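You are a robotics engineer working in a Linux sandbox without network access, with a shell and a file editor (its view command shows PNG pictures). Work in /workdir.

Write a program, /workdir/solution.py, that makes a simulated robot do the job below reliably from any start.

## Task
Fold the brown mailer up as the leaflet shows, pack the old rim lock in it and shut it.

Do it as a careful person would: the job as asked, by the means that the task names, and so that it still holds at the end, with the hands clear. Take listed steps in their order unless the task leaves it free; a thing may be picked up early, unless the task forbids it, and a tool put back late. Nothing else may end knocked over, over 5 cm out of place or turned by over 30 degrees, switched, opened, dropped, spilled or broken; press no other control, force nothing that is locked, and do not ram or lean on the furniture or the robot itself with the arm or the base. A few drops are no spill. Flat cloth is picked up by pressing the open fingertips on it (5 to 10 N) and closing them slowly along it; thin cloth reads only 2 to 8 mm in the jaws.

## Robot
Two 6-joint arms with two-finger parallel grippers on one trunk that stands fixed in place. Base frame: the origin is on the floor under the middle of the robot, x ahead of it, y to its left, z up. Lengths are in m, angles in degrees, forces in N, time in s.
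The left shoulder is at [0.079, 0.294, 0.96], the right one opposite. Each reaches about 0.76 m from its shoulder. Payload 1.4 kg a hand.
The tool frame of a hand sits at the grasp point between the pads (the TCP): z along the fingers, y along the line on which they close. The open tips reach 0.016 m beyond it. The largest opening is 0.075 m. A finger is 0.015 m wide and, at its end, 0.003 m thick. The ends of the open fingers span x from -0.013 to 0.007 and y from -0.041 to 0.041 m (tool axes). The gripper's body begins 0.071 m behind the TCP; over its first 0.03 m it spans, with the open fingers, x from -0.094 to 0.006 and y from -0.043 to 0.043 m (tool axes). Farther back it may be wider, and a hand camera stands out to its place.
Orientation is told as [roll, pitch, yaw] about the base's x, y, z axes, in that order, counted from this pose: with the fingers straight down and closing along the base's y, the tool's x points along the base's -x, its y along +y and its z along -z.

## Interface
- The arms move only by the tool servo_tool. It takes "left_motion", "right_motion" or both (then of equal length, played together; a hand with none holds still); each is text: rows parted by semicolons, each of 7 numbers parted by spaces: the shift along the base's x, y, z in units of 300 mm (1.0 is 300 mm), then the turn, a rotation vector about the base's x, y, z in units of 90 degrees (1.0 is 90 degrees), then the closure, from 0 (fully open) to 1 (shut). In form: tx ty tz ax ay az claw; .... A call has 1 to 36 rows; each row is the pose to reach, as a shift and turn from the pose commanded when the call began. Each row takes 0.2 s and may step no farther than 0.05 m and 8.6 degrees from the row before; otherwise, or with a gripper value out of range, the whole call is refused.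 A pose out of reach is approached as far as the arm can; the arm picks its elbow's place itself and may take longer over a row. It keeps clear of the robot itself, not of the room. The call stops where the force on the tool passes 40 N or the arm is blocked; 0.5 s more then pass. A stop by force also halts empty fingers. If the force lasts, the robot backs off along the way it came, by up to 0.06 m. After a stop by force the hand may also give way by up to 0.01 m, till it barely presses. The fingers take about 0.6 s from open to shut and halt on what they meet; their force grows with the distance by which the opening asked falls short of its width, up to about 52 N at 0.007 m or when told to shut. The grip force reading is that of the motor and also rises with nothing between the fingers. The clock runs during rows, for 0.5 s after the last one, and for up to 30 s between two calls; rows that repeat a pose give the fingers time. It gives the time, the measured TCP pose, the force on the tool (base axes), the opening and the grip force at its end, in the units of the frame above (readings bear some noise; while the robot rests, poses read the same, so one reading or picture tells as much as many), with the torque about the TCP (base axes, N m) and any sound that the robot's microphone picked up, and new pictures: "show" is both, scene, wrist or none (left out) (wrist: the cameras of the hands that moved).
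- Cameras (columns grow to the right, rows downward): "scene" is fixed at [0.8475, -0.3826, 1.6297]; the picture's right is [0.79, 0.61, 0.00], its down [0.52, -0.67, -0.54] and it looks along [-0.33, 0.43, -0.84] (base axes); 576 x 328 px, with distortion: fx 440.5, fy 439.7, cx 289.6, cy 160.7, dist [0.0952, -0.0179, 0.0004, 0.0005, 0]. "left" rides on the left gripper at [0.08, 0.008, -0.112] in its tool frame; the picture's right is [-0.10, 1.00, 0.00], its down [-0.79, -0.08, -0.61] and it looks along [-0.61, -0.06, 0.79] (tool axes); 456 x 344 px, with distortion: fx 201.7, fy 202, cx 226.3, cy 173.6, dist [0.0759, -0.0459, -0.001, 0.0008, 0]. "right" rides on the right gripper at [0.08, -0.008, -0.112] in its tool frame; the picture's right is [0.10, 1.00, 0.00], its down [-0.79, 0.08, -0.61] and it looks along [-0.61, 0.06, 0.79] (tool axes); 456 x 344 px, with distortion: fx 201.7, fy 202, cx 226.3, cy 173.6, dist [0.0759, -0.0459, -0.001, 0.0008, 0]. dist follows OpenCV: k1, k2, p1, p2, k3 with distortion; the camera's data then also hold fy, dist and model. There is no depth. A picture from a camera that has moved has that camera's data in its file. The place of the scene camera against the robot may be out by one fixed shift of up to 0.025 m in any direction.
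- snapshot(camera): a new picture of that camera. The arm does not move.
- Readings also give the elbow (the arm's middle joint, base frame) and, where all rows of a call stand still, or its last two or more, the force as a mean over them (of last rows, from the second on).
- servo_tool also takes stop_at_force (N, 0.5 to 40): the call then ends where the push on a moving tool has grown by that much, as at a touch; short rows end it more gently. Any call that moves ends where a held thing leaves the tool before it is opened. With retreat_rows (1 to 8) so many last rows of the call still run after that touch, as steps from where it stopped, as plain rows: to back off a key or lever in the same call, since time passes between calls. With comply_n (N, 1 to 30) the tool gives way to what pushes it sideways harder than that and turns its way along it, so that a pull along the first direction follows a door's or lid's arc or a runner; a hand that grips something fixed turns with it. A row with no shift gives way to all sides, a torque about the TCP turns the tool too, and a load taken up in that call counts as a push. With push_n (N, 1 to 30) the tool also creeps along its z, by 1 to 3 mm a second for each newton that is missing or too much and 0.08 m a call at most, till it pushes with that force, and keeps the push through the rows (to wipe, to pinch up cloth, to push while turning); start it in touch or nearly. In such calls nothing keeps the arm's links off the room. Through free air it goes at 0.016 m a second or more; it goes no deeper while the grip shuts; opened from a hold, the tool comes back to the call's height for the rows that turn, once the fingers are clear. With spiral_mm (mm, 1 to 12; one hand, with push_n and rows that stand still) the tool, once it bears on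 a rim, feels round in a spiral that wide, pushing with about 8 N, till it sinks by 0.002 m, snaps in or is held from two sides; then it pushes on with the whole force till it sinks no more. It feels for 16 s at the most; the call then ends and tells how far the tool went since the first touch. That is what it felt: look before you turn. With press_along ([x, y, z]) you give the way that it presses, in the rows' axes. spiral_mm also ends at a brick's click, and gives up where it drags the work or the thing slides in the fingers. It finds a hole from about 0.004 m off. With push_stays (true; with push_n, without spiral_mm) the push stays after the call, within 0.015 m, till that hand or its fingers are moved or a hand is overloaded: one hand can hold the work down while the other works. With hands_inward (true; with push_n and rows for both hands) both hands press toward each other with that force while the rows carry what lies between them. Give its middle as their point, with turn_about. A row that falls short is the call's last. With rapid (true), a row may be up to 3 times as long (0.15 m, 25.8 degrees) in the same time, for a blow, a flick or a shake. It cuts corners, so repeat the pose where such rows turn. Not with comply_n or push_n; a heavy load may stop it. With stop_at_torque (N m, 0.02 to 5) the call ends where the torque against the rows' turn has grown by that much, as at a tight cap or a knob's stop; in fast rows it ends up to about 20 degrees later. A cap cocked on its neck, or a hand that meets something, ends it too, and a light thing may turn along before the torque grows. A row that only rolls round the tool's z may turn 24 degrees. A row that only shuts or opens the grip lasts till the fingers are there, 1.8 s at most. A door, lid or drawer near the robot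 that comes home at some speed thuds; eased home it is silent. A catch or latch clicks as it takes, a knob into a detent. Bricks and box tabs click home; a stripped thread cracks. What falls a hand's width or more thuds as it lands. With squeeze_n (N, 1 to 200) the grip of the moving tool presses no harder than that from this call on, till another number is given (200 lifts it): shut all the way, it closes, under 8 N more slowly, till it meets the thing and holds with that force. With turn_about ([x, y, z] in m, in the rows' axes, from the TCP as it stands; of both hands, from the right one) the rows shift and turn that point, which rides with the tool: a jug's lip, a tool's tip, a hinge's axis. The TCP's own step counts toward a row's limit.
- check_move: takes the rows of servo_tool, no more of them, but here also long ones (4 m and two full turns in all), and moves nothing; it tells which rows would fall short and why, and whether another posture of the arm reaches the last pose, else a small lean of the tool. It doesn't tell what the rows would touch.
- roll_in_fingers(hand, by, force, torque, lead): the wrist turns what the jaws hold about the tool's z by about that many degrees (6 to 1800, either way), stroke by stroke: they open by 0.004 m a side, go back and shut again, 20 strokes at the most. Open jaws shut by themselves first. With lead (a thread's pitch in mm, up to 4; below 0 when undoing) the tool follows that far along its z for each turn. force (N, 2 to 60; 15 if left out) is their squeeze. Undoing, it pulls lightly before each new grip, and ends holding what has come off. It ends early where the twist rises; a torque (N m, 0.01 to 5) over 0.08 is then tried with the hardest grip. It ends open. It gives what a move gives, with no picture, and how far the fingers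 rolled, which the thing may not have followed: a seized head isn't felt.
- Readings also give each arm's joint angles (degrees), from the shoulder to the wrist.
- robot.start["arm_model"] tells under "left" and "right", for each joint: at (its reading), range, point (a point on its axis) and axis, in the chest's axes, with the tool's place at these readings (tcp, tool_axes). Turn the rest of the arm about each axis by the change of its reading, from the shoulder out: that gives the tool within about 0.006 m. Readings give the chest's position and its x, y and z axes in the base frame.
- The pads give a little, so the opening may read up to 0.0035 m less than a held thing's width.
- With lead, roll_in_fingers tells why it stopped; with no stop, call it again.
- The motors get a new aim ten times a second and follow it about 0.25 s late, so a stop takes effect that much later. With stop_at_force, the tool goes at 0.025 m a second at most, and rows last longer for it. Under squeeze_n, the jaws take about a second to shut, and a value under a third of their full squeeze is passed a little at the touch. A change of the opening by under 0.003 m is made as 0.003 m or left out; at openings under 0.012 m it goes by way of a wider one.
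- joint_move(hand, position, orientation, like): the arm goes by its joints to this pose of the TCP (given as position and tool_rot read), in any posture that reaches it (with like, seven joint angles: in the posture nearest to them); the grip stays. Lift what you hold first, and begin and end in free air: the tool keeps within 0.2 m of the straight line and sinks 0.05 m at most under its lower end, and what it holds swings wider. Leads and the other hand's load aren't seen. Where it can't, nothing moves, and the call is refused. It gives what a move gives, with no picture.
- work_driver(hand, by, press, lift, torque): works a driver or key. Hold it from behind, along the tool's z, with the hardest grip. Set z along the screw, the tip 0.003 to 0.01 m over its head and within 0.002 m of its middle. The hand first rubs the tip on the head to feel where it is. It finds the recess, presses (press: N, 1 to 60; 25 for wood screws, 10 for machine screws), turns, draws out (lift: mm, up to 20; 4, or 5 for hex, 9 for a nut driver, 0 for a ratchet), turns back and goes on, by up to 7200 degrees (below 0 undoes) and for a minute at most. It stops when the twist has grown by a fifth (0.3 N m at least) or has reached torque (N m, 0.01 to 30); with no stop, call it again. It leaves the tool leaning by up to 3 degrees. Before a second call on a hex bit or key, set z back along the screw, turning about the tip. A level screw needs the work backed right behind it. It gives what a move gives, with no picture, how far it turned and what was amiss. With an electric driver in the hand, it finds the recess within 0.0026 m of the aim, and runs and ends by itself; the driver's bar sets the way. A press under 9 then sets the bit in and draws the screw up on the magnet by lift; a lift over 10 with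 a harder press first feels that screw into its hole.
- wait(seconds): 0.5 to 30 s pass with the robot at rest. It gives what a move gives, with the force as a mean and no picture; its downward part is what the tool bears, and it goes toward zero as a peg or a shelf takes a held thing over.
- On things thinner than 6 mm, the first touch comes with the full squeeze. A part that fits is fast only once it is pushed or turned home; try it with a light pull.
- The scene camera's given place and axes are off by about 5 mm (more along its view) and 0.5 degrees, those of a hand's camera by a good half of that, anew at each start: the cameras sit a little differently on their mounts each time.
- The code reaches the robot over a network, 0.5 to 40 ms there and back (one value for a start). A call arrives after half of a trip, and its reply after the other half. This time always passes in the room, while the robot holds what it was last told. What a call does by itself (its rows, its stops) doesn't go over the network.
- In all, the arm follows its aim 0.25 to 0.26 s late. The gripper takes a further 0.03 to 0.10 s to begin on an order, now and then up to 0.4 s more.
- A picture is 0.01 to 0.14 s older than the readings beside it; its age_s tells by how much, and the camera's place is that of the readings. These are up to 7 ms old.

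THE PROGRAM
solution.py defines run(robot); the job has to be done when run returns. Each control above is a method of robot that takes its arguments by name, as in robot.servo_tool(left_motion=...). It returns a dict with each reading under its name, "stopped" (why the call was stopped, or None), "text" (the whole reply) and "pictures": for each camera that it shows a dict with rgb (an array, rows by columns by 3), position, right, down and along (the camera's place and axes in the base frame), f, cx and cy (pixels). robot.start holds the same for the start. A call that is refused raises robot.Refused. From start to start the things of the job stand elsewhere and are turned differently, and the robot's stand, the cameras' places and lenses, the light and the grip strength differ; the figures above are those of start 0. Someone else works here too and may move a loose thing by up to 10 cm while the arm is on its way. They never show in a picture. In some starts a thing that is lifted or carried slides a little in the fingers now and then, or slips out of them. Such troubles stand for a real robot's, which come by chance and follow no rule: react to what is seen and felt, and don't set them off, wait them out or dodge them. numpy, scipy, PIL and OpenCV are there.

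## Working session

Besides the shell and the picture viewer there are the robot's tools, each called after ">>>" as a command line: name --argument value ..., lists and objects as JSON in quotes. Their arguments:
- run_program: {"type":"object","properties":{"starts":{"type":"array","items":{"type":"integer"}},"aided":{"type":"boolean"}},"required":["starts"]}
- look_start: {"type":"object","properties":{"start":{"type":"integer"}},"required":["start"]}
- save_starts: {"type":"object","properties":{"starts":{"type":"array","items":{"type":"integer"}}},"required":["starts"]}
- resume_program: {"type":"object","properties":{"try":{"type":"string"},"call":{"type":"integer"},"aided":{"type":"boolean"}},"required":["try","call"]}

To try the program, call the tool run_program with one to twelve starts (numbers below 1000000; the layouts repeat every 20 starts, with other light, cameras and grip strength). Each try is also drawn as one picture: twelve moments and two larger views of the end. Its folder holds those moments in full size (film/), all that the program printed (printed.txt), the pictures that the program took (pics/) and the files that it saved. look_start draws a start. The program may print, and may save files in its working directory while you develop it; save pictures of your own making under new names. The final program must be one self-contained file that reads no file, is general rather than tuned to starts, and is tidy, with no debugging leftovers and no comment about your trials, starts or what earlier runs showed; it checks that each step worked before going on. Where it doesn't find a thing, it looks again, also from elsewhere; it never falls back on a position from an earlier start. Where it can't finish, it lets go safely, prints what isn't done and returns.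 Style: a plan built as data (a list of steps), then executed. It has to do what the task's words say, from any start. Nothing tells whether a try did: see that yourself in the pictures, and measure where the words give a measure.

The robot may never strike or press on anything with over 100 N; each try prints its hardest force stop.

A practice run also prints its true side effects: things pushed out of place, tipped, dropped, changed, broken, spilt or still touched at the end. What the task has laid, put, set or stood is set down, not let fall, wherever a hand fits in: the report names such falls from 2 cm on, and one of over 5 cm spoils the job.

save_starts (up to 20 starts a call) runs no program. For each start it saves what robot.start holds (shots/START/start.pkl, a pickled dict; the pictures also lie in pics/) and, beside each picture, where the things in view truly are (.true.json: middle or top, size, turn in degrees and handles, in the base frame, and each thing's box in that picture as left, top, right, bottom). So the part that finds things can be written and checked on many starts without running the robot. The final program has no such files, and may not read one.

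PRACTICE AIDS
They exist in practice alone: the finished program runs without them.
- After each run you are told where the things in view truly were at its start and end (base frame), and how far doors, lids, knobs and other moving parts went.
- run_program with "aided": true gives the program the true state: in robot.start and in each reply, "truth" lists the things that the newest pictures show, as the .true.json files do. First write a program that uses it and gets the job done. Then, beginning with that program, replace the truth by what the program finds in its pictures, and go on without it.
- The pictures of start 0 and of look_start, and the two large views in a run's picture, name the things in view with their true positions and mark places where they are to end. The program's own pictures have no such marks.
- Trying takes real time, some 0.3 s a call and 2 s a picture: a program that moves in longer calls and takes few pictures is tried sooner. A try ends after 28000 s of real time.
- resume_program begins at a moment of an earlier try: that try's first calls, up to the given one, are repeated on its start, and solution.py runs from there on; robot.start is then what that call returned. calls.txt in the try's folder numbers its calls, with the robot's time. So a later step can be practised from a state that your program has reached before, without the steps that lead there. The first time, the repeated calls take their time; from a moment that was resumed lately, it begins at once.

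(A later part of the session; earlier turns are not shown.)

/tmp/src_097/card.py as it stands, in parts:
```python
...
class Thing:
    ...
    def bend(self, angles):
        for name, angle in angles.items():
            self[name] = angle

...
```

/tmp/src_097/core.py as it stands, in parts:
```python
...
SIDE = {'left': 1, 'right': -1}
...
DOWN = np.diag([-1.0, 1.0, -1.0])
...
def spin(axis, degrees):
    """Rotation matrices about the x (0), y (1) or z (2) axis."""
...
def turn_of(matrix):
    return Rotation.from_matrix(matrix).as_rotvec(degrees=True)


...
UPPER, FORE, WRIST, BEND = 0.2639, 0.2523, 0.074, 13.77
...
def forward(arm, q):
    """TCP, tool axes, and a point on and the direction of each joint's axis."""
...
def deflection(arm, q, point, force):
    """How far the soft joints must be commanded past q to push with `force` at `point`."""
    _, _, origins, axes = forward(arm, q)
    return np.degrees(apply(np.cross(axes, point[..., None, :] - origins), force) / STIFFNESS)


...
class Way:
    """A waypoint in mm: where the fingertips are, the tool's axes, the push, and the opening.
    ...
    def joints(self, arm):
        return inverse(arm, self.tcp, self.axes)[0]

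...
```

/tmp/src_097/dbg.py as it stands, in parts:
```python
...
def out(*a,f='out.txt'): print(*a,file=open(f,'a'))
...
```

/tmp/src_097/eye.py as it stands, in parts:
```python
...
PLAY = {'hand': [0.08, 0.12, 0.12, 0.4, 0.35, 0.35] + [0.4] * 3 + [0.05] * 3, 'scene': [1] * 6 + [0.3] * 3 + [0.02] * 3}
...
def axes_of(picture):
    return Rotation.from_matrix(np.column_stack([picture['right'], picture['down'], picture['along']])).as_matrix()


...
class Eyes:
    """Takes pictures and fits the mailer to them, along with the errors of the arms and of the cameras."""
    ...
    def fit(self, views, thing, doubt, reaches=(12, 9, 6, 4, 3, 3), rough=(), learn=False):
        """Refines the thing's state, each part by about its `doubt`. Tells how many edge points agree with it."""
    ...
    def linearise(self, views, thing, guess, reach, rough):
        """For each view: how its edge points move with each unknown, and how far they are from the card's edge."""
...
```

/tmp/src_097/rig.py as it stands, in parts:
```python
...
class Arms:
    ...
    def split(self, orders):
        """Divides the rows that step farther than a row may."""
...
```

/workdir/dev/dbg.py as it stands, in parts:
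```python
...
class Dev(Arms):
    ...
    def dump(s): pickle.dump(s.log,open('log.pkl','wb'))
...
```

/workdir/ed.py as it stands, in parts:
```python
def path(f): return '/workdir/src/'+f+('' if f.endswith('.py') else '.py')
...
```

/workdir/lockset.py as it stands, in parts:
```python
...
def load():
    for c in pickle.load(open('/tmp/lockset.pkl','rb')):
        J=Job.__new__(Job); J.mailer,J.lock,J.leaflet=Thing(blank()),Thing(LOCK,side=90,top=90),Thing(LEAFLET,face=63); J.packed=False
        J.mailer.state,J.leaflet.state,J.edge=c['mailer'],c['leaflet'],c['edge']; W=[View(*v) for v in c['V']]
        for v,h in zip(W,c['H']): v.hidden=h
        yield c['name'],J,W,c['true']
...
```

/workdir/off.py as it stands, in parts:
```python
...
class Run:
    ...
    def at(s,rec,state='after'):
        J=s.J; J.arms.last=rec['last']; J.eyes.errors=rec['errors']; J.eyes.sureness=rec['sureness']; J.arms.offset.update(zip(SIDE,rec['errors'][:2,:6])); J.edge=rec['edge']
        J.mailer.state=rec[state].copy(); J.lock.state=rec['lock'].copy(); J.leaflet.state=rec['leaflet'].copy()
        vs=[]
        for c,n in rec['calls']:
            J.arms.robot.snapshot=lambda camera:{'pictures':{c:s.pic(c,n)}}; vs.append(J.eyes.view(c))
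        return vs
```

View /tmp/a.png

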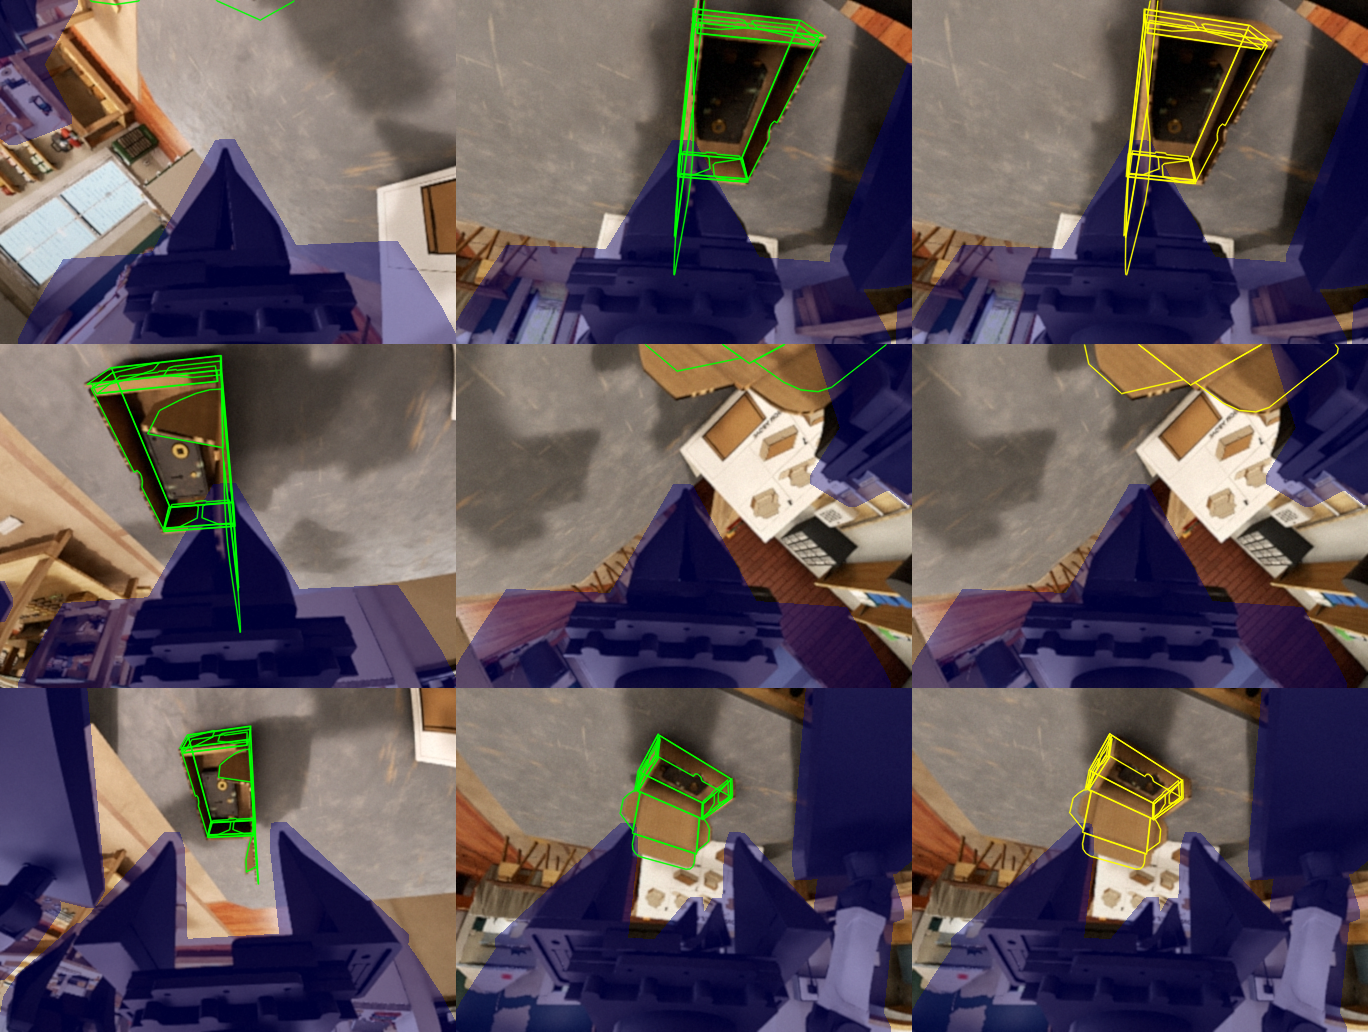

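```bash
cd /workdir; cat > cal.py <<'E'
# truth calibration of a run: cal.py RUN...
from off import *
import os
def best(name):
    f='/tmp/cal_%s.pkl'%name
    if os.path.exists(f): return pickle.load(open(f,'rb'))
    r=Run(name); J=r.J; E=r.L[-1]['errors'].copy(); S0=Eyes(J.arms).sureness; S=r.L[5]['sureness'].copy()*0+S0; plays=[]
    for rnd in range(2):
        S=S0.copy(); plays=[]
        for rec in r.L[4:]:
            if np.abs(rec['after'][:2]-rec['true'][:2]*1000).max()>30: continue
            vs=r.at({**rec,'errors':E,'sureness':S}); J.mailer.pose=rec['true']; J.mailer.bend(rec['angles']); J.mailer['base']=rec['after'][3]
            n=J.eyes.fit(vs,J.mailer,np.r_[.5,.5,.4,np.full(len(J.mailer.state)-3,.7)],rough=vs if rnd==0 else (),learn=True); E,S=J.eyes.errors,J.eyes.sureness
            plays.append([v.play for v in vs[:2]])
    pickle.dump((E,np.array(plays)),open(f,'wb')); return E,np.array(plays)
if __name__=='__main__':
  for name in sys.argv[1:]:
    t=time.time(); E,P=best(name); r=Run(name); print(name,'t%.0f'%(time.time()-t)); print(np.c_[r.L[-1]['errors'][:2,:9],np.full(2,np.nan),E[:2,:9]]); print(np.round(P.std((0,1))*10,1))
E
export OMP_NUM_THREADS=1 OPENBLAS_NUM_THREADS=1; (python cal.py 097_start72 097_start114 097_start28 097_start81 > /tmp/c0.txt 2>&1 &  python cal.py 097_start60 097_start110 097_start115 097_start117 > /tmp/c1.txt 2>&1; wait); cat /tmp/c0.txt /tmp/c1.txt
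```

```text
097_start72 t29
[[-1.1  0.4  0.6  3.9 -1.1  1.9  1.  -1.9  5.2  nan -2.4  2.6 -4.1  6.7 -0.7 -0.6  0.7 -5.3  9.4]
 [ 0.7 -0.4  0.2 -0.5 -0.4  2.2 -0.5  2.1 -2.8  nan  0.8  0.4  0.4 -2.2  1.   3.4  0.4  6.2 -8. ]]
[0.4 0.9 0.6 3.2 4.1 1.9 1.1 1.  1.6 0.1 0.1 0. ]
097_start114 t31
[[ 0.9 -0.   0.   0.1 -0.6 -1.7 -0.4 -2.2 -1.   nan -0.1 -0.2  0.4 -0.1 -0.1 -1.7 -0.6  0.3 -2.5]
 [-0.7  1.3  0.   4.   2.7 -5.3  0.3 -2.7  3.3  nan -1.4  1.7 -2.2  5.3  1.1 -6.1  4.7 -4.2 10.3]]
[0.3 0.5 0.5 3.4 3.5 1.7 0.9 0.8 0.7 0.1 0.1 0. ]
097_start28 t27
[[-0.4  0.3 -0.3  0.2 -0.1  3.2 -2.8  1.  -1.1  nan -0.2  0.  -0.4  0.6  0.1  3.  -2.1  3.4  0. ]
 [-0.4 -0.2  0.4 -0.2 -1.4 -1.6  0.  -0.1 -4.1  nan -0.3  0.2  1.3 -1.9 -1.9 -1.3 -2.9  3.4 -9.9]]
[0.2 0.3 0.2 1.7 1.8 1.3 0.6 0.5 0.5 0.  0.  0. ]
097_start81 t23
[[ 0.9 -0.2  0.5  0.2  2.2 -3.1 -2.7 -2.3 -0.2  nan  1.4 -0.5  0.2  0.2  2.5 -2.6 -1.2 -3.   2.1]
 [-0.2  0.8 -0.1  0.9  0.  -0.  -1.1 -0.5  2.8  nan -0.6  0.6 -0.3  1.4 -0.5 -0.3 -2.3 -0.4  5.8]]
[0.2 0.3 0.3 1.7 1.8 1.1 0.5 0.5 0.5 0.  0.  0. ]
097_start60 t27
[[-1.2  0.2  0.1 -1.  -2.1  1.9  0.2  0.4  3.   nan -1.3  0.2  0.7 -1.2 -2.6  1.8 -0.6  2.4  0.6]
 [-0.4 -0.3  0.1 -0.8 -0.5 -2.  -1.5  3.5 -2.2  nan  0.   0.5  0.1 -1.1 -0.5 -1.4 -2.   6.9 -6.9]]
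[0.2 0.5 0.3 1.5 1.7 1.3 0.4 0.5 0.7 0.  0.  0. ]
097_start110 t27
[[-0.4  0.1  0.5  2.5  0.9 -0.5  1.2 -4.1  0.5  nan -1.1  0.4 -1.4  3.6  1.1 -1.5  2.7 -5.3  7.6]
 [-0.2  0.1  0.6  1.8 -0.4  2.2  1.3 -0.3 -2.3  nan -1.5  0.2 -0.2  2.  -1.   1.7  0.9 -1.7  1. ]]
[0.3 0.5 0.5 3.  3.9 1.6 0.9 0.8 0.9 0.1 0.1 0. ]
097_start115 t20
[[ 0.3 -0.1 -0.2  0.3  0.6 -1.9  1.  -0.  -1.   nan  0.5 -0.3  0.1 -0.1  0.7 -2.1  1.5  0.2 -0.5]
 [ 0.8  0.3  0.1 -0.3  2.4  1.5  2.6  1.8  3.   nan  0.5  0.5  0.3 -0.9  1.9  1.5  4.9  3.1 -1. ]]
[0.2 0.3 0.2 1.8 1.9 1.1 0.5 0.5 0.5 0.  0.  0. ]
097_start117 t21
[[-0.5 -0.   0.3 -1.5 -1.3  5.3 -0.  -0.1  0.9  nan -1.2 -0.3  1.2 -1.6 -1.4  4.9  0.   1.9  0.8]
 [-0.5  0.1  0.2  0.5  1.9 -0.5 -0.1  1.9  0.9  nan -0.   0.7 -0.5  0.7  1.7 -0.4  1.   2.3  1.4]]
[0.2 0.5 0.4 2.4 1.8 1.5 0.7 0.9 0.7 0.  0.  0. ]
```

```bash
cd /workdir; cat > cal2.py <<'E'
# per view camera twist against the truth
from cal import *
import lib
def data(name):
    f='/tmp/tw_%s.pkl'%name
    if os.path.exists(f): return pickle.load(open(f,'rb'))
    E,_=best(name); r=Run(name); J=r.J; out=[]
    PLAY['hand']=[1e-3]*6+[5]*3+[1.5]*3
    for k,rec in enumerate(r.L):
        if np.abs(rec['after'][:2]-rec['true'][:2]*1000).max()>30: continue
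        vs=r.at({**rec,'errors':E,'sureness':np.eye(36)*1e6}); J.mailer.pose=rec['true']; J.mailer.bend(rec['angles']); J.mailer['base']=rec['after'][3]*(rec['angles'].get('base',0)>1)
        st=J.mailer.state.copy(); size=len(st)
        for v in vs[:2]:
            J.mailer.state=st.copy(); n=J.eyes.fit([v],J.mailer,np.r_[.01,.01,.01,np.full(size-3,.01)],rough=[v])
            g=np.r_[st,E.ravel(),v.play]; (sl,mi),=J.eyes.linearise([v],J.mailer,g,3,()); ok=np.abs(mi)<1.5
            if ok.sum()<25: continue
            A=sl[ok][:,-6:]; p,ax=v.stand; p0,ax0=np.array(v.picture['position']),axes_of(v.picture)
            out.append(dict(k=k,call=v.call if hasattr(v,'call') else rec['calls'][-1][1],arm=v.camera,q=v.joints,mount=v.mount,tw=np.r_[ax0.T@(p-p0)*1000,turn_of(ax0.T@ax)],H=A.T@A,n=ok.sum(),of=len(mi),force=rec['last'][v.camera+'_wrist_force'],width=rec['last'][v.camera+'_width'],rms=mi[ok].std()))
    PLAY['hand']=[0.08, 0.12, 0.12, 0.4, 0.35, 0.35] + [0.4] * 3 + [0.05] * 3
    pickle.dump(out,open(f,'wb')); return out
if __name__=='__main__':
  for name in sys.argv[1:]:
    D=data(name); print(name,len(D),np.mean([d['rms'] for d in D]).round(2),np.mean([d['n']/d['of'] for d in D]).round(2))
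E
export OMP_NUM_THREADS=1 OPENBLAS_NUM_THREADS=1; (python cal2.py 097_start72 097_start114 097_start28 097_start81 096_start73 096_start69 096_start71 > /tmp/c0.txt 2>&1 &  python cal2.py 097_start60 097_start110 097_start115 097_start117 096_start83 096_start84 096_start85 > /tmp/c1.txt 2>&1; wait); cat /tmp/c0.txt /tmp/c1.txt
```

```text
097_start72 136 0.48 0.86
097_start114 142 0.48 0.82
097_start28 119 0.47 0.73
097_start81 100 0.48 0.73
096_start73 194 0.43 0.83
096_start69 114 0.49 0.76
096_start71 117 0.48 0.82
097_start60 123 0.48 0.84
097_start110 131 0.45 0.83
097_start115 89 0.47 0.75
097_start117 103 0.47 0.84
096_start83 119 0.44 0.87
096_start84 128 0.45 0.83
096_start85 107 0.44 0.88
```

```bash
cd /workdir; cat > cal3.py <<'E'
from cal2 import *
RUNS='097_start72 097_start114 097_start110 096_start73 097_start28 097_start81 096_start69 096_start71 097_start60 097_start115 097_start117 096_start83 096_start84 096_start85'.split()
def geom(d):
    arm,q=d['arm'],d['q']; tcp,tool,O,Z=forward(arm,q); p=tcp+tool@d['mount'][0]; ax=tool@d['mount'][1]
    def rot(o,z): return np.r_[ax.T@np.cross(z,p-o)*1000*np.pi/180,ax.T@z]
    def tr(z): return np.r_[ax.T@z,0,0,0]
    J=np.array([rot(o,z) for o,z in zip(O,Z)])
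    ms=[(1.3,(O[1]+O[2])/2,1),(1.5,(O[2]+O[3])/2,2),(.5,O[4],3),(.4,O[4]+tool@[0,0,.02],4),(.7,tcp+tool@[-.03,0,-.095],5)]
    tau=np.array([sum(m*9.81*np.cross(c-O[j],[0,0,-1])@Z[j] for m,c,k in ms if k>=j) for j in range(6)])
    s=SIDE[arm]; sw=spin(2,-s*q[0]); F=[np.eye(3),sw,sw@spin(1,q[1]),sw@spin(1,q[1]+q[2]-BEND),sw@spin(1,q[1]+q[2]+q[3]),sw@spin(1,q[1]+q[2]+q[3])@spin(0,-s*(q[4]-90))]
    tilt=np.array([rot(O[j],F[j][:,i]) for j in range(6) for i in range(3) if abs(F[j][:,i]@Z[j])<.5]); shift=np.array([tr(F[j][:,i]) for j in range(6) for i in range(3)])
    return J,tau,tilt,shift
def feats(d,kind):
    J,tau,tilt,shift=geom(d); X=[J*np.array([1,1,1,3,3,3])[:,None],np.diag([3,3,3,.35,.35,.35])]
    if 'g' in kind: X.append(J*(tau*[0,.1,.1,1,1,3])[:,None])
    if 's' in kind: X.append(J*(np.tanh(tau/[1,.5,.4,.1,.1,.05]))[:,None])
    if 't' in kind: X.append(tilt*.5)
    if 'l' in kind: X.append(shift*2)
    if 'k' in kind: X.append(J*((d['q']-[20,30,80,50,90,0])/100)[:,None]*2)
    if 'c' in kind: X+= [J*np.sin(np.radians(d['q']))[:,None],J*np.cos(np.radians(d['q']))[:,None]]
    return np.vstack(X).T
def solve(D,kind):
    X=np.array([feats(d,kind) for d in D]); y=np.array([d['tw'] for d in D]); W=np.array([np.linalg.inv(np.linalg.inv(d['H']/2.**2+np.eye(6)*1e-4)+np.diag([.5]*3+[.08]*3)**2) for d in D]); w=np.ones(len(D))
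    for _ in range(6):
        A=np.einsum('n,nij,nik,nkl->jl',w,X,W,X,optimize=True)+np.eye(X.shape[2]); b=np.linalg.solve(A,np.einsum('n,nij,nik,nk->j',w,X,W,y,optimize=True)); r=y-X@b; c=np.einsum('ni,nij,nj->n',r,W,r); w=1/(1+c/15)
    return b,c,r
if __name__=='__main__':
  kinds=['','g','s','t','l','k','c','gs','gstl']; print(kinds)
  for name in RUNS:
    D=data(name); print(name,*[' | '+' '.join('%4.1f'%np.mean(np.minimum(solve([d for d in D if d['arm']==arm],k)[1],40)) for k in kinds) for arm in SIDE])
E
python cal3.py
```

```text
['', 'g', 's', 't', 'l', 'k', 'c', 'gs', 'gstl']
097_start72  | 30.5 28.9 30.7 25.6 13.6 27.4 27.5 28.6  7.3  | 10.1  7.6  9.7  8.1  6.9  8.5  7.6  7.7  5.1
097_start114  | 15.2 14.3 14.5  8.9  9.2 11.4  9.7 12.8  5.6  | 24.9 23.0 25.1 15.0 13.4 19.2 19.1 19.8  4.9
097_start110  | 21.5 20.8 20.8 14.6  9.4 15.5 15.2 20.1  5.0  | 18.8 17.0 18.2  9.2 11.0 17.0 14.3 16.2  4.6
096_start73  | 28.0 19.1 23.0 20.5  9.3 12.9 12.4 19.0  7.6  |  9.6  8.8  8.9  6.5  7.8  8.6  8.2  8.3  5.8
097_start28  | 11.0  9.8  9.9 10.3  8.9  9.5  9.4  9.6  7.8  | 14.2 13.3 13.0 10.6 12.6 13.0 11.0 12.8  9.7
097_start81  | 13.2 11.2 12.0  9.0  9.0 11.0 10.0 11.1  5.3  |  9.6  8.8  9.6  5.9  8.0  8.7  8.0  8.8  5.1
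096_start69  | 11.0  9.9 10.4 10.0  8.7 10.3  9.9  9.7  7.2  | 15.4 13.7 15.4 10.8  9.7 13.2 12.2 13.6  7.6
096_start71  | 30.4 26.4 28.2 25.5 15.0 22.2 21.6 25.7  7.9  | 13.6 12.0 13.2 11.6  8.9 11.8 11.2 11.7  7.2
097_start60  | 10.8  8.9 10.6  8.7  7.6  8.7  8.4  8.7  5.9  | 12.1 11.3 11.9  7.8 10.4 10.9 10.6 10.9  5.7
097_start115  | 12.7 11.0 11.2  9.3  7.5  8.9  8.7 10.8  5.6  | 11.6 11.4 11.5  7.3  9.8  9.7  9.3 11.2  6.2
097_start117  | 17.8 13.7 15.4 14.2  8.7 16.5 15.3 13.4  6.7  | 10.2  9.2  9.7  7.9  8.3  8.4  7.7  9.0  6.8
096_start83  | 18.1 15.5 16.2 11.7  7.6 13.0 11.8 15.0  4.9  | 15.0 12.1 13.4  7.1 10.9 11.9 11.3 11.3  5.3
096_start84  | 17.7 11.3 14.3 10.3  9.6 12.5 12.1 10.8  5.5  | 10.0  7.5  9.5  5.7  7.8  8.3  7.9  7.5  4.0
096_start85  | 10.2  6.4  7.7  8.1  7.6  8.1  7.7  6.0  4.7  | 20.5 16.5 19.5  9.9 12.0 15.2 13.8 15.9  5.7
```

```bash
cd /workdir; cat > cal4.py <<'E'
from cal3 import *
kind=sys.argv[1]
SETS=[]
for name in RUNS:
    for arm in SIDE:
        D=[d for d in data(name) if d['arm']==arm]; X=np.array([feats(d,kind) for d in D]); y=np.array([d['tw'] for d in D]); W=np.array([np.linalg.inv(np.linalg.inv(d['H']/2.**2+np.eye(6)*1e-4)+np.diag([.5]*3+[.08]*3)**2) for d in D])
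        c=solve(D,kind)[1]; w=1/(1+c/15); SETS.append((np.einsum('n,nij,nik,nkl->jl',w,X,W,X,optimize=True),np.einsum('n,nij,nik,nk->j',w,X,W,y,optimize=True),arm))
n=len(SETS[0][1]); var=np.ones(n)
for it in range(600):
    C=[np.linalg.inv(A+np.diag(1/var)) for A,b,_ in SETS]; B=np.array([c@b for c,(A,b,_) in zip(C,SETS)]); 
    var=np.maximum((B**2).sum(0)/np.maximum(np.sum([1-np.diag(c)/var for c in C],0),1e-9),1e-6)
sd=np.sqrt(var); np.set_printoptions(precision=2)
print('off',sd[:6]*[1,1,1,3,3,3],'mount',sd[6:12]*[3,3,3,.35,.35,.35]); i=12
ML,MR=B[::2].mean(0),B[1::2].mean(0)
for k,m,u in (('g',6,np.array([0,.1,.1,1,1,3])),('s',6,1),('t',12,.5),('l',18,2),('k',6,2)):
    if k in kind: print(k,sd[i:i+m]*u,'\n  meanL',ML[i:i+m]*u,'\n  meanR',MR[i:i+m]*u); i+=m
ev=sum(.5*b@c@b-.5*np.linalg.slogdet(np.eye(n)+A*var)[1] for c,(A,b,_) in zip(C,SETS)); print(ev)
E
python cal4.py gstlk; python cal4.py tl
```

```text
off [0.38 0.   0.14 2.07 1.2  2.2 ] mount [1.88 2.35 3.05 0.24 0.22 0.28]
g [0.   0.08 0.07 0.27 0.   0.  ] 
  meanL [ 0.    0.05  0.06  0.24  0.   -0.  ] 
  meanR [0.   0.08 0.03 0.14 0.   0.  ]
s [0.   0.24 0.14 0.1  0.14 0.05] 
  meanL [ 0.    0.15  0.01  0.08  0.11 -0.  ] 
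  meanR [0.   0.02 0.01 0.02 0.1  0.01]
t [0.13 1.03 0.2  0.01 0.09 0.09 0.06 0.13 0.28 0.16 0.2  0.21] 
  meanL [ 0.01 -0.99  0.13 -0.   -0.03 -0.04 -0.    0.01  0.01 -0.05  0.    0.08] 
  meanR [-0.06 -0.97 -0.13  0.    0.    0.01 -0.02 -0.02  0.    0.06 -0.    0.14]
l [8.59 2.7  1.4  1.32 0.03 1.4  0.   0.03 0.72 0.   0.03 0.55 0.6  0.03 1.21 0.6  0.58 1.82] 
  meanL [ 4.86  0.37 -0.81 -0.56  0.   -0.81 -0.    0.   -0.39  0.    0.   -0.12  0.01  0.    0.39  0.01  0.24 -0.06] 
  meanR [ 0.27  0.05 -0.14 -0.64 -0.   -0.14 -0.   -0.   -0.42  0.   -0.   -0.11 -0.03 -0.   -0.31 -0.03 -0.05 -0.66]
k [0.35 1.07 0.11 0.   0.47 0.08] 
  meanL [-0.24 -0.52 -0.04  0.   -0.35 -0.02] 
  meanR [-0.29 -0.99 -0.03  0.   -0.12 -0.01]
299266.20147296926
off [0.41 0.8  0.26 2.18 1.2  2.19] mount [1.85 2.29 3.12 0.26 0.21 0.31]
t [0.32 0.91 0.14 0.   0.12 0.1  0.06 0.13 0.14 0.16 0.2  0.29] 
  meanL [ 0.16 -0.81  0.03 -0.   -0.08 -0.03 -0.02 -0.01 -0.   -0.07 -0.    0.18] 
  meanR [-0.29 -0.87 -0.03  0.    0.04  0.01 -0.01 -0.   -0.01  0.05 -0.    0.23]
l [9.4  2.73 3.7  1.23 0.   3.7  0.27 0.   1.18 0.   0.   1.74 0.69 0.   2.26 0.69 0.63 3.4 ] 
  meanL [ 6.25 -0.09 -3.23 -0.72 -0.   -3.23  0.   -0.   -1.01  0.   -0.   -1.49  0.11 -0.   -1.81  0.11  0.32 -1.53] 
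  meanR [ 1.55  1.61 -1.05 -0.64 -0.   -1.05  0.03 -0.   -0.86 -0.   -0.   -1.48  0.13 -0.   -1.38  0.13 -0.05 -2.17]
291894.77396494005
```

```bash
cd /workdir; cat >> cal4.py <<'E'
if len(sys.argv)>2:
  np.set_printoptions(precision=1)
  for k,name in enumerate(RUNS):
    st=pickle.load(open(glob.glob('runs/%s/m0.pkl'%name)[0],'rb'))['start']
    print(name[4:],*[(B[2*k+a][[0,3,4,5]]*[-1+2*a,3,3,3],B[2*k+a][24:26]*.5,B[2*k+a][36:39]*2) for a in (0,1)],st['chest position'],st['arm_model']['left']['joints'][0]['point'] if 0 else '')
  print(st['arm_model'])
E
python cal4.py gstlk 1 | tail -15 | sed 's/array//g' | cut -c1-1500
```

```text
start72 (([ 0.6,  5.8, -1.4,  1.4]), ([ 0. , -1.1]), ([21.8,  0.7, -1.7])) (([ 0.2, -2.1,  0.3,  3.2]), ([-0. , -0.7]), ([-7.6, -1.3,  0.1])) [0.0002, -0.0, 0.96] 
start114 (([-0. , -0.6, -0.2, -1.3]), ([-0. , -1.3]), ([ 3. , -1.6, -0.2])) (([ 0.8,  3.3,  1.3, -3.9]), ([-0.2, -1.6]), ([16.3,  2.3, -0.3])) [-0.0001, -0.0, 0.96] 
start110 (([-0.2,  2.7,  0.5, -0.2]), ([-0.1, -1.4]), ([12.4, -1. , -1.4])) (([-0.2,  1.4, -1. ,  3. ]), ([-0.2, -1.5]), ([ 8.2, -3.9, -0.5])) [0.0, 0.0, 0.9601] 
start73 (([-0. ,  2.2, -0.4, -2.1]), ([-0.1, -0.7]), ([11. ,  0.5, -0.6])) (([-0. , -0.1,  0. ,  0.9]), ([-0.1, -0.8]), ([ 1.2,  0.9, -0.5])) [0.0001, -0.0001, 0.96] 
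start28 (([ 0.1,  0.1, -0. ,  3.3]), ([ 0. , -0.8]), ([ 1.6,  1.4, -0.1])) (([-0.4, -0.9, -2.4, -1. ]), ([ 0. , -0.9]), ([-2. , -2.9, -0.1])) [-0.0001, 0.0001, 0.96] 
start81 (([-0.6,  0.2,  2.6, -3.1]), ([ 0. , -1.4]), ([ 1.3, -4.4, -1.5])) (([-0.1,  0.7, -0.5,  0.4]), ([-0.1, -0.6]), ([ 3.9, -1.8, -1. ])) [0.0001, 0.0001, 0.96] 
start69 (([-0.4, -1.4,  1.4, -0.8]), ([-0.1, -0.7]), ([-5. , -2.9,  0.7])) (([ 0.1, -3.3, -0. ,  0.8]), ([ 0. , -0.9]), ([-9.2,  0.9,  0.1])) [0.0001, -0.0001, 0.9601] 
start71 (([ 0.1,  4.6, -1. , -0.5]), ([ 0.3, -1.3]), ([22.1,  4.3, -1.3])) (([-0.2, -2.6, -0.3, -0.1]), ([-0. , -0.7]), ([-9.7,  1.3, -0.9])) [-0.0001, 0.0001, 0.9601] 
start60 (([ 0.8, -1.3, -2.3,  2.2]), ([ 0.1, -1. ]), ([-3.7,  3.2, -0.7])) (([-0.1, -1.1, -1.1, -1.2]), ([-0.1, -1. ]), ([-3.6,  1.1,  0.3])) [0.0001, 0.0001, 0.9601] 
start115 (([-0.2, -0.4,  0.4, -2.2]), ([-0., -1.]), ([ 2.5, -2.4, -0.7])) (([ 0.8, -0.5,  1.6,  2. ]), ([-0. , -0.8]), ([ 1.7,  1.7, -0.4])) [0.0001, 0.0001, 0.9601] 
start117 (([ 0.2, -1.3, -1.5,  5.9]), ([ 0.1, -0.8]), ([-4.5,  7.2, -1.1])) (([0.4, 0.1, 1.5, 0.3]), ([-0.1, -0.6]), ([2.6, 1.3, 0.2])) [-0.0, 0.0002, 0.9601] 
start83 (([-0.3,  0.6,  0.9, -1.9]), ([-0.1, -0.7]), ([ 6.3, -3.1, -1.1])) (([ 0.2, -0.7,  0.7, -2. ]), ([-0. , -1.4]), ([-1. ,  2.1,  0.2])) [0.0001, 0.0, 0.9601] 
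start84 (([ 0. , -0.5, -0.5,  2.6]), ([ 0.1, -1.1]), ([ 1.5,  2. , -0.9])) (([-0.1, -1.6, -1.1, -0.7]), ([-0.1, -1. ]), ([-3.9, -0.4,  0.6])) [0.0001, 0.0, 0.9599] 
start85 (([-0.1, -1.1, -0.3,  1. ]), ([-0.1, -0.6]), ([-2.2,  1.5, -0.8])) (([-0.2,  1.3, -0.8, -0.7]), ([-0. , -1.1]), ([ 6.9, -0.6,  0.1])) [0.0001, 0.0001, 0.9599] 
{'left': {'at': [20.57, 19.71, 0.0, 87.42, 72.78, 90.33, 20.49], 'range': [[-148.0, 173.0], [-88.0, 118.0], [0.0, 0.0], [2.0, 175.0], [-88.0, 88.0], [2.0, 178.0], [-118.0, 118.0]], 'point': [[0.06, 0.3, -0.0409], [0.0787, 0.2929, 0.0], [0.0787, 0.2929, 0.0], [0.1621, 0.2617, 0.2485], [0.3978, 0.1732, 0.2337], [0.4349, 0.1593, 0.1598], [0.3981, 0.1733, 0.1244]], 'axis': [[0.0, 0.0, -1.0], [0.3514, 0.9362, 0.0], [0.0, 0.0, 0.0], [0.3514, 0.9362, 0.0], [0.3514, 0.9362, 0.0], [0.9362, -0.3514, 0.0017], [-0.0036, -0.0048, 1.0]], 'slides': [False, False, False, False, False, False, False], 'tcp': [0.3545, 0.174, -0.0067], 'tool_axes': [[-1.0, 0.0015, -0.0036], [0.0014, 1.0, 0.0048], [0.0036, 0.0048, -1.0]]}, 'right': {'at': [-30.81, 5.36, 0.0, 100.93, 73.79, 90.59, -30.82], 'range': [[-148.0, 173.0], [-88.0, 118.0], [0.0, 0.0], [2.0, 175.0], [-88.0, 88.0], [2.0, 178.0], [-118.0, 118.0]], 'point': [[0.06, -0.3, -0.0409], [0.0772, -0.3102, 0.0], [0.0772, -0.3102, 0.0], [0.0984, -0.3229, 0.2628], [0.3148, -0.4519, 0.2517], [0.3486, -0.4721, 0.1777], [0.3145, -0.4522, 0.1424]], 'axis': [[0.0, 0.0, 1.0], [0.5122, 0.8589, 0.0], [0.0, 0.0, 0.0], [0.5122, 0.8589, 0.0], [0.5122, 0.8589, 0.0], [-0.8589, 0.5122, 0.0013], [-0.0064, -0.0082, -0.9999]], 'slides': [False, False, False, False, False, False, False], 'tcp': [0.2696, -0.4533, 0.0117], 'tool_axes': [[-1.0, -0.0002, 0.0064], [-0.0003, 1.0, -0.0082], [-0.0064, -0.0082, -0.9999]]}}
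```

```bash
cd /workdir; cat > b_.py <<'E'
from cal3 import *
for name in RUNS[:8]:
    L=pickle.load(open('runs/%s/log.pkl'%name,'rb')); o=[]
    for arm in SIDE:
        e=np.array([1000*(np.array(r['last'][arm+'_position'])-forward(arm,np.delete(r['last'][arm+'_joint angles'],2))[0]) for r in L]); o+=[e.mean(0),e.std(0)]
    print(name,*o)
E
python b_.py
```

```text
097_start72 [ 0.  -0.1  0. ] [0.3 0.2 0.2] [ 0.1  0.  -0. ] [0.3 0.2 0.2]
097_start114 [ 0.1 -0.1  0. ] [0.3 0.3 0.2] [ 0.1  0.1 -0. ] [0.2 0.2 0.3]
097_start110 [ 0.  -0.2  0. ] [0.3 0.2 0.3] [0.1 0.  0. ] [0.2 0.2 0.2]
096_start73 [ 0.  -0.1  0. ] [0.2 0.3 0.3] [0.1 0.1 0.1] [0.2 0.2 0.3]
097_start28 [ 0. -0. -0.] [0.2 0.2 0.2] [0.1 0.1 0.1] [0.3 0.2 0.3]
097_start81 [ 0. -0.  0.] [0.2 0.2 0.2] [ 0.   0.1 -0. ] [0.3 0.3 0.3]
096_start69 [ 0.1 -0.1 -0. ] [0.3 0.3 0.2] [0.1 0.1 0. ] [0.3 0.2 0.3]
096_start71 [ 0.1 -0.1  0. ] [0.3 0.3 0.3] [0.1 0.1 0. ] [0.2 0.3 0.3]
```

```bash
cd /workdir; cat > cal5.py <<'E'
from cal3 import *
def parts(d):
    arm,q=d['arm'],d['q']; s=SIDE[arm]; tcp,tool,O,Z=forward(arm,q); p=tcp+tool@d['mount'][0]; ax=tool@d['mount'][1]
    def rot(o,z): return np.r_[ax.T@np.cross(z,p-o)*1000*np.pi/180,ax.T@z]
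    J,tau,tilt,shift=geom(d); c=np.array([.35,.2*s,.85]); I=np.eye(3)
    return dict(o=J,m=np.eye(6),b=np.array([np.r_[ax.T@z,0,0,0] for z in I*[1,s,1]]),r=np.array([rot(c,z) for z in (I*[s,1,s])[:2]]),g=(J*tau[:,None])[1:],s=(J*np.tanh(tau/[1,.5,.4,.1,.1,.05])[:,None])[1:],t=tilt[2:],l=shift[[3,5,8,11,12,14,15,16,17]],k=J*((q-[20,30,80,50,90,0])/100)[:,None])
ALL=[]
for name in RUNS:
    for arm in SIDE:
        D=[d for d in data(name) if d['arm']==arm]; P=[parts(d) for d in D]; y=np.array([d['tw'] for d in D]); W=np.array([np.linalg.inv(np.linalg.inv(d['H']/2.**2+np.eye(6)*1e-4)+np.diag([.5]*3+[.08]*3)**2) for d in D])
        ALL.append((P,y,W,1/(1+solve(D,'gstl')[1]/15),name,arm,D))
def model(own,shared,it=150,show=True):
    S=[]
    for P,y,W,w,*_ in ALL:
        X=np.array([np.vstack([p[k] for k in own+shared]).T for p in P]); S.append((np.einsum('n,nij,nik,nkl->jl',w,X,W,X,optimize=True),np.einsum('n,nij,nik,nk->j',w,X,W,y,optimize=True),X))
    n=sum(len(ALL[0][0][0][k]) for k in own); m=len(S[0][1])-n; var=np.ones(n); mu=np.zeros(m)
    for _ in range(it):
        C=[np.linalg.inv(A[:n,:n]+np.diag(1/var)) for A,b,X in S]
        if m: mu=np.linalg.solve(sum(A[n:,n:]-A[n:,:n]@c@A[:n,n:] for c,(A,b,X) in zip(C,S))+np.eye(m)*.5,sum(b[n:]-A[n:,:n]@c@b[:n] for c,(A,b,X) in zip(C,S)))
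        B=np.array([c@(b[:n]-A[:n,n:]@mu) for c,(A,b,X) in zip(C,S)]); var=np.maximum((B**2).sum(0)/np.maximum(np.sum([1-np.diag(c)/var for c in C],0),1e-9),1e-6)
    chi=[]
    for (P,y,W,*_),(A,b,X),bb in zip(ALL,S,B):
        r=y-X@np.r_[bb,mu]; chi.append(np.minimum(np.einsum('ni,nij,nj->n',r,W,r),40).mean())
    print(own,'/',shared,'chi %.2f max %.1f'%(np.mean(chi),max(chi)))
    if show: print('  sd',np.sqrt(var).round(2).tolist(),'\n  mu',mu.round(3).tolist())
    return B,mu,var,C
if __name__=='__main__':
  for own,shared in (('om',''),('omb',''),('ombr',''),('omb','obr'),('omb','obrg'),('ombr','obrg'),('ombr','obrgs'),('ombrg','obrg'),('ombrs','obrgs'),('ombrtl','obrg'),('ombrk','obrgk'),('ombrgstlk','obrgstlk')): model(own,shared)
E
python cal5.py
```

```text
om /  chi 16.51 max 34.2
  sd [1.01, 0.93, 1.34, 2.65, 1.15, 2.27, 1.92, 3.43, 5.14, 0.34, 0.04, 0.6] 
  mu []
omb /  chi 11.36 max 17.8
  sd [0.45, 0.54, 0.58, 2.22, 1.2, 2.23, 2.08, 2.52, 4.14, 0.31, 0.11, 0.59, 10.62, 2.65, 2.91] 
  mu []
ombr /  chi 7.87 max 10.9
  sd [0.42, 0.73, 0.48, 2.18, 1.25, 2.2, 1.8, 2.69, 4.0, 0.27, 0.22, 0.33, 10.12, 2.61, 3.47, 0.3, 1.06] 
  mu []
omb / obr chi 8.29 max 11.5
  sd [0.41, 0.28, 0.35, 2.16, 1.22, 2.21, 1.9, 2.74, 4.04, 0.28, 0.18, 0.38, 9.66, 2.63, 2.82] 
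  mu [0.07, 0.695, 0.281, 0.362, -0.067, 0.249, 1.728, 0.269, 1.615, 0.224, -1.04]
omb / obrg chi 7.63 max 10.7
  sd [0.4, 0.24, 0.34, 2.14, 1.22, 2.22, 1.93, 2.29, 3.43, 0.21, 0.18, 0.34, 9.64, 2.68, 2.37] 
  mu [0.02, -0.048, 0.297, 0.209, -0.077, 0.201, 1.884, -0.093, 2.908, 0.082, -1.048, 0.045, 0.063, 0.287, 0.69, 1.125]
ombr / obrg chi 7.28 max 10.6
  sd [0.4, 0.24, 0.33, 2.14, 1.24, 2.2, 1.83, 2.24, 3.41, 0.21, 0.21, 0.29, 9.49, 2.68, 2.55, 0.17, 0.28] 
  mu [0.014, -0.079, 0.326, 0.211, -0.07, 0.186, 1.906, -0.137, 2.704, 0.092, -1.034, 0.044, 0.061, 0.274, 0.666, 1.136]
ombr / obrgs chi 7.11 max 10.5
  sd [0.39, 0.23, 0.31, 2.15, 1.23, 2.21, 1.84, 2.25, 3.44, 0.22, 0.23, 0.27, 9.5, 2.72, 2.48, 0.17, 0.28] 
  mu [0.008, -0.244, 0.176, 0.185, -0.051, 0.167, 1.881, -0.277, 2.76, 0.091, -1.018, 0.039, 0.056, 0.167, 0.246, 1.329, 0.232, 0.176, 0.091, 0.108, -0.016]
ombrg / obrg chi 7.14 max 10.4
  sd [0.39, 0.15, 0.29, 2.11, 1.24, 2.2, 1.84, 2.41, 3.38, 0.22, 0.21, 0.3, 9.4, 2.69, 1.97, 0.16, 0.26, 0.01, 0.03, 0.12, 0.3, 0.54] 
  mu [0.01, -0.034, 0.337, 0.208, -0.071, 0.184, 1.94, -0.216, 3.033, 0.083, -1.04, 0.043, 0.062, 0.258, 0.677, 1.181]
ombrs / obrgs chi 7.01 max 10.4
  sd [0.38, 0.21, 0.22, 2.14, 1.23, 2.21, 1.84, 2.27, 3.3, 0.22, 0.22, 0.27, 9.45, 2.71, 2.34, 0.17, 0.27, 0.12, 0.22, 0.04, 0.06, 0.04] 
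  mu [0.009, -0.217, 0.176, 0.187, -0.05, 0.168, 1.89, -0.261, 2.828, 0.095, -1.017, 0.039, 0.055, 0.177, 0.264, 1.299, 0.202, 0.176, 0.083, 0.106, -0.015]
ombrtl / obrg chi 6.66 max 10.0
  sd [0.37, 0.22, 0.29, 2.14, 0.85, 2.19, 1.87, 2.2, 3.29, 0.21, 0.2, 0.3, 9.4, 2.82, 1.52, 0.16, 0.25, 0.19, 0.09, 0.11, 0.09, 0.08, 0.12, 0.0, 0.14, 0.85, 0.27, 1.18, 1.52, 1.24, 0.56, 0.68, 0.77, 0.68, 0.66, 1.31] 
  mu [-0.016, 0.101, 0.107, 0.083, -0.116, 0.204, 2.017, -0.4, 3.393, 0.048, -1.028, 0.039, 0.071, 0.313, 0.691, 0.461]
ombrk / obrgk chi 6.96 max 10.3
  sd [0.39, 0.15, 0.33, 2.13, 1.24, 2.21, 1.89, 2.39, 3.28, 0.22, 0.2, 0.31, 9.16, 2.6, 2.12, 0.17, 0.25, 0.12, 0.15, 0.03, 0.07, 0.25, 0.05] 
  mu [0.051, -0.523, 0.381, 0.3, -0.095, 0.184, 1.612, 0.438, 2.411, 0.1, -1.016, 0.106, -0.004, 0.265, 0.525, 0.146, -0.39, -1.363, -0.261, -0.236, -0.158, -0.033]
ombrgstlk / obrgstlk chi 6.32 max 9.8
  sd [0.33, 0.21, 0.17, 2.11, 0.85, 2.2, 1.9, 2.13, 3.26, 0.23, 0.21, 0.3, 9.21, 2.73, 1.23, 0.15, 0.26, 0.0, 0.02, 0.07, 0.0, 0.0, 0.13, 0.17, 0.04, 0.05, 0.04, 0.2, 0.17, 0.09, 0.09, 0.04, 0.12, 0.13, 0.13, 0.85, 0.06, 0.25, 1.23, 0.28, 0.42, 0.73, 0.64, 0.73, 0.53, 0.57, 0.03, 0.05, 0.0, 0.0, 0.2, 0.06] 
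  mu [0.01, -1.038, 0.066, -0.07, -0.139, 0.193, 1.852, 0.035, 1.671, 0.061, -0.981, 0.148, -0.005, 0.293, 0.075, -0.571, 0.265, 0.066, 0.071, 0.114, 0.011, -0.017, 0.014, -0.034, -0.046, -0.051, 0.018, 0.246, -0.02, -0.015, 0.158, -0.975, 1.671, -1.204, -0.591, -0.245, -0.129, -0.245, 0.316, -1.133, -0.238, -1.655, 0.241, 0.21, -0.169, -0.036]
```

```bash
cd /workdir; cat > b_.py <<'E'
from cal5 import *
np.set_printoptions(precision=2)
B,mu,var,C=model('ombr','obrg')
o,b=B[:,:6],B[:,12:15]
K=np.linalg.solve(o.T@o+.3*np.eye(6),o.T@b); print(K.T,(b-o@K).std(0),np.sqrt(np.mean([np.diag(c)[12:15] for c in C],0)))
for at in ((350,200,100),(400,150,50),(350,200,200),(300,250,150)):
    w=Way(at,DOWN); q=w.joints('left'); print(at,np.array([1000*(forward('left',q+d)[0]-w.tcp)/.01 for d in .01*np.eye(6)]).T)
print(np.corrcoef(B.T)[np.ix_([15,16],range(15))])
print(np.corrcoef(B[::2,15:17].T,B[1::2,15:17].T))
E
python b_.py
```

```text
ombr / obrg chi 7.28 max 10.6
  sd [0.4, 0.24, 0.33, 2.14, 1.24, 2.2, 1.83, 2.24, 3.41, 0.21, 0.21, 0.29, 9.49, 2.68, 2.55, 0.17, 0.28] 
  mu [0.014, -0.079, 0.326, 0.211, -0.07, 0.186, 1.906, -0.137, 2.704, 0.092, -1.034, 0.044, 0.061, 0.274, 0.666, 1.136]
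[[ 2.18  2.49  3.39  3.96 -0.56 -0.03]
 [ 4.11  0.29  1.45  0.13 -2.3   0.77]
 [-1.68  3.95  2.9  -0.78  0.66 -0.14]] [0.74 0.71 1.29] [0.57 0.5  0.77]
(350, 200, 100) [[-1.75 -1.75 -5.82 -4.02  0.83  0.  ]
 [-5.07  0.52  1.74  1.2   2.78 -0.77]
 [-0.   -5.01 -3.24  0.74 -0.22 -0.  ]]
(400, 150, 50) [[-2.62 -2.51 -5.8  -3.91  1.05  0.  ]
 [-5.94  0.98  2.26  1.52  2.7  -0.77]
 [-0.   -6.14 -3.18  0.72 -0.28 -0.  ]]
(350, 200, 200) [[-1.75 -0.08 -4.29 -4.02  0.83  0.  ]
 [-5.07  0.02  1.28  1.2   2.78 -0.77]
 [ 0.   -5.01 -3.65  0.74 -0.22  0.  ]]
(300, 250, 150) [[-0.87 -0.94 -5.45 -4.13  0.5   0.  ]
 [-4.2   0.16  0.96  0.73  2.86 -0.77]
 [-0.   -3.94 -3.44  0.76 -0.13 -0.  ]]
[[-0.1   0.35  0.18  0.6  -0.2  -0.08  0.26 -0.17 -0.03  0.23  0.31  0.04  0.62  0.25 -0.08]
 [-0.2  -0.63 -0.63 -0.37 -0.08  0.36 -0.16  0.31  0.05 -0.19 -0.29 -0.22 -0.48  0.02 -0.27]]
[[ 1.   -0.15 -0.19  0.43]
 [-0.15  1.   -0.04  0.12]
 [-0.19 -0.04  1.   -0.69]
 [ 0.43  0.12 -0.69  1.  ]]
```

```bash
cd /workdir; cat > cal6.py <<'E'
from cal5 import *
np.set_printoptions(precision=2)
def setup(at,hp=(-.03,0,-.095)):
    w=Way(at,DOWN); q=w.joints('left'); Jr=np.array([1000*(forward('left',q+d)[0]-w.tcp)/.01 for d in .01*np.eye(6)])
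    for P,y,W,w,name,arm,D in ALL:
        for p,d in zip(P,D):
            p['c']=p['o']-Jr@p['b']; tcp,ax=forward(arm,d['q'])[:2]; p['w']=(deflection(arm,d['q'],tcp+ax@hp,np.array([0,0,-1.]))@p['o'])[None]; p['y']=p['r'][1:]; p['z']=p['b'][2:]
    return q
if __name__=='__main__':
  for at in ((300,260,200),(340,260,200),(340,300,200),(300,300,200),(340,260,300),(340,260,120),(380,260,200),(340,220,200)):
    print(at,setup(at),end=' '); model('cm','by',40,False)
  setup((340,260,200))
  for own,sh in (('cm','y'),('cm','yz'),('cm','by'),('cm','yw'),('cm','ywz'),('cm','byw'),('cm','obyw'),('cmz','byw'),('cmb','byw'),('cmy','byw'),('cmbr','byw')): model(own,sh,60)
E
python cal6.py
```

```text
(300, 260, 200) [  8.     3.63 106.43  69.93  90.     8.  ] cm / by chi 8.83 max 12.9
(340, 260, 200) [ 7.02 12.21 96.61 71.18 90.    7.02] cm / by chi 8.82 max 12.9
(340, 300, 200) [-0.   11.68 97.26 71.06 90.   -0.  ] cm / by chi 8.79 max 12.9
(300, 300, 200) [ -0.     3.03 107.08  69.9   90.    -0.  ] cm / by chi 8.80 max 12.9
(340, 260, 300) [ 7.02 14.96 70.15 94.89 90.    7.02] cm / by chi 8.81 max 12.7
(340, 260, 120) [  7.02  16.39 110.11  53.5   90.     7.02] cm / by chi 8.82 max 13.5
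(380, 260, 200) [ 6.26 21.05 85.12 73.83 90.    6.26] cm / by chi 8.81 max 13.0
(340, 220, 200) [13.84 13.8  94.65 71.55 90.   13.84] cm / by chi 8.85 max 12.9
cm / y chi 9.71 max 13.9
  sd [0.39, 0.93, 0.34, 2.27, 1.21, 2.99, 6.19, 2.46, 3.36, 0.28, 1.68, 2.4] 
  mu [-1.088]
cm / yz chi 9.28 max 13.0
  sd [0.41, 0.78, 0.4, 2.25, 1.21, 2.78, 5.7, 3.01, 3.57, 0.24, 1.57, 2.27] 
  mu [-1.091, -2.058]
cm / by chi 8.82 max 12.9
  sd [0.37, 0.95, 0.4, 2.21, 1.21, 2.63, 5.38, 3.23, 3.86, 0.24, 1.51, 2.17] 
  mu [1.635, 0.059, -2.562, -1.164]
cm / yw chi 9.03 max 12.5
  sd [0.43, 0.6, 0.4, 2.22, 1.21, 2.72, 5.81, 2.56, 3.35, 0.22, 1.57, 2.24] 
  mu [-1.064, 0.435]
cm / ywz chi 9.03 max 12.4
  sd [0.44, 0.58, 0.38, 2.22, 1.21, 2.74, 5.91, 2.45, 3.35, 0.22, 1.58, 2.25] 
  mu [-1.058, 0.532, 0.731]
cm / byw chi 8.33 max 11.6
  sd [0.36, 0.7, 0.39, 2.18, 1.21, 2.47, 5.26, 2.42, 3.33, 0.21, 1.46, 2.07] 
  mu [2.038, 0.336, 1.154, -1.133, 0.73]
cm / obyw chi 8.33 max 11.5
  sd [0.36, 0.27, 0.36, 2.19, 1.21, 2.47, 5.26, 2.43, 3.32, 0.21, 1.46, 2.07] 
  mu [-0.007, 0.626, 0.071, -0.126, 0.018, 0.094, 1.885, 0.314, 4.326, -1.138, 0.719]
cmz / byw chi 8.11 max 11.4
  sd [0.37, 0.72, 0.4, 2.16, 1.22, 2.33, 4.97, 2.06, 3.28, 0.22, 1.4, 1.96, 1.46] 
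  mu [2.142, 0.36, 1.336, -1.152, 0.746]
cmb / byw chi 7.94 max 11.3
  sd [0.39, 0.71, 0.42, 2.16, 1.22, 2.23, 1.95, 2.06, 3.35, 0.22, 0.16, 0.4, 1.07, 1.9, 1.37] 
  mu [2.244, 0.239, 1.282, -1.137, 0.749]
cmy / byw chi 8.03 max 11.0
  sd [0.36, 0.74, 0.36, 2.18, 1.22, 2.37, 5.1, 2.35, 3.34, 0.21, 1.37, 1.91, 0.35] 
  mu [2.011, 0.335, 1.034, -1.13, 0.714]
cmbr / byw chi 7.55 max 10.8
  sd [0.39, 0.65, 0.42, 2.15, 1.24, 2.2, 1.86, 2.01, 3.35, 0.22, 0.2, 0.35, 1.05, 1.76, 1.35, 0.18, 0.31] 
  mu [1.99, 0.228, 1.057, -1.086, 0.683]
```

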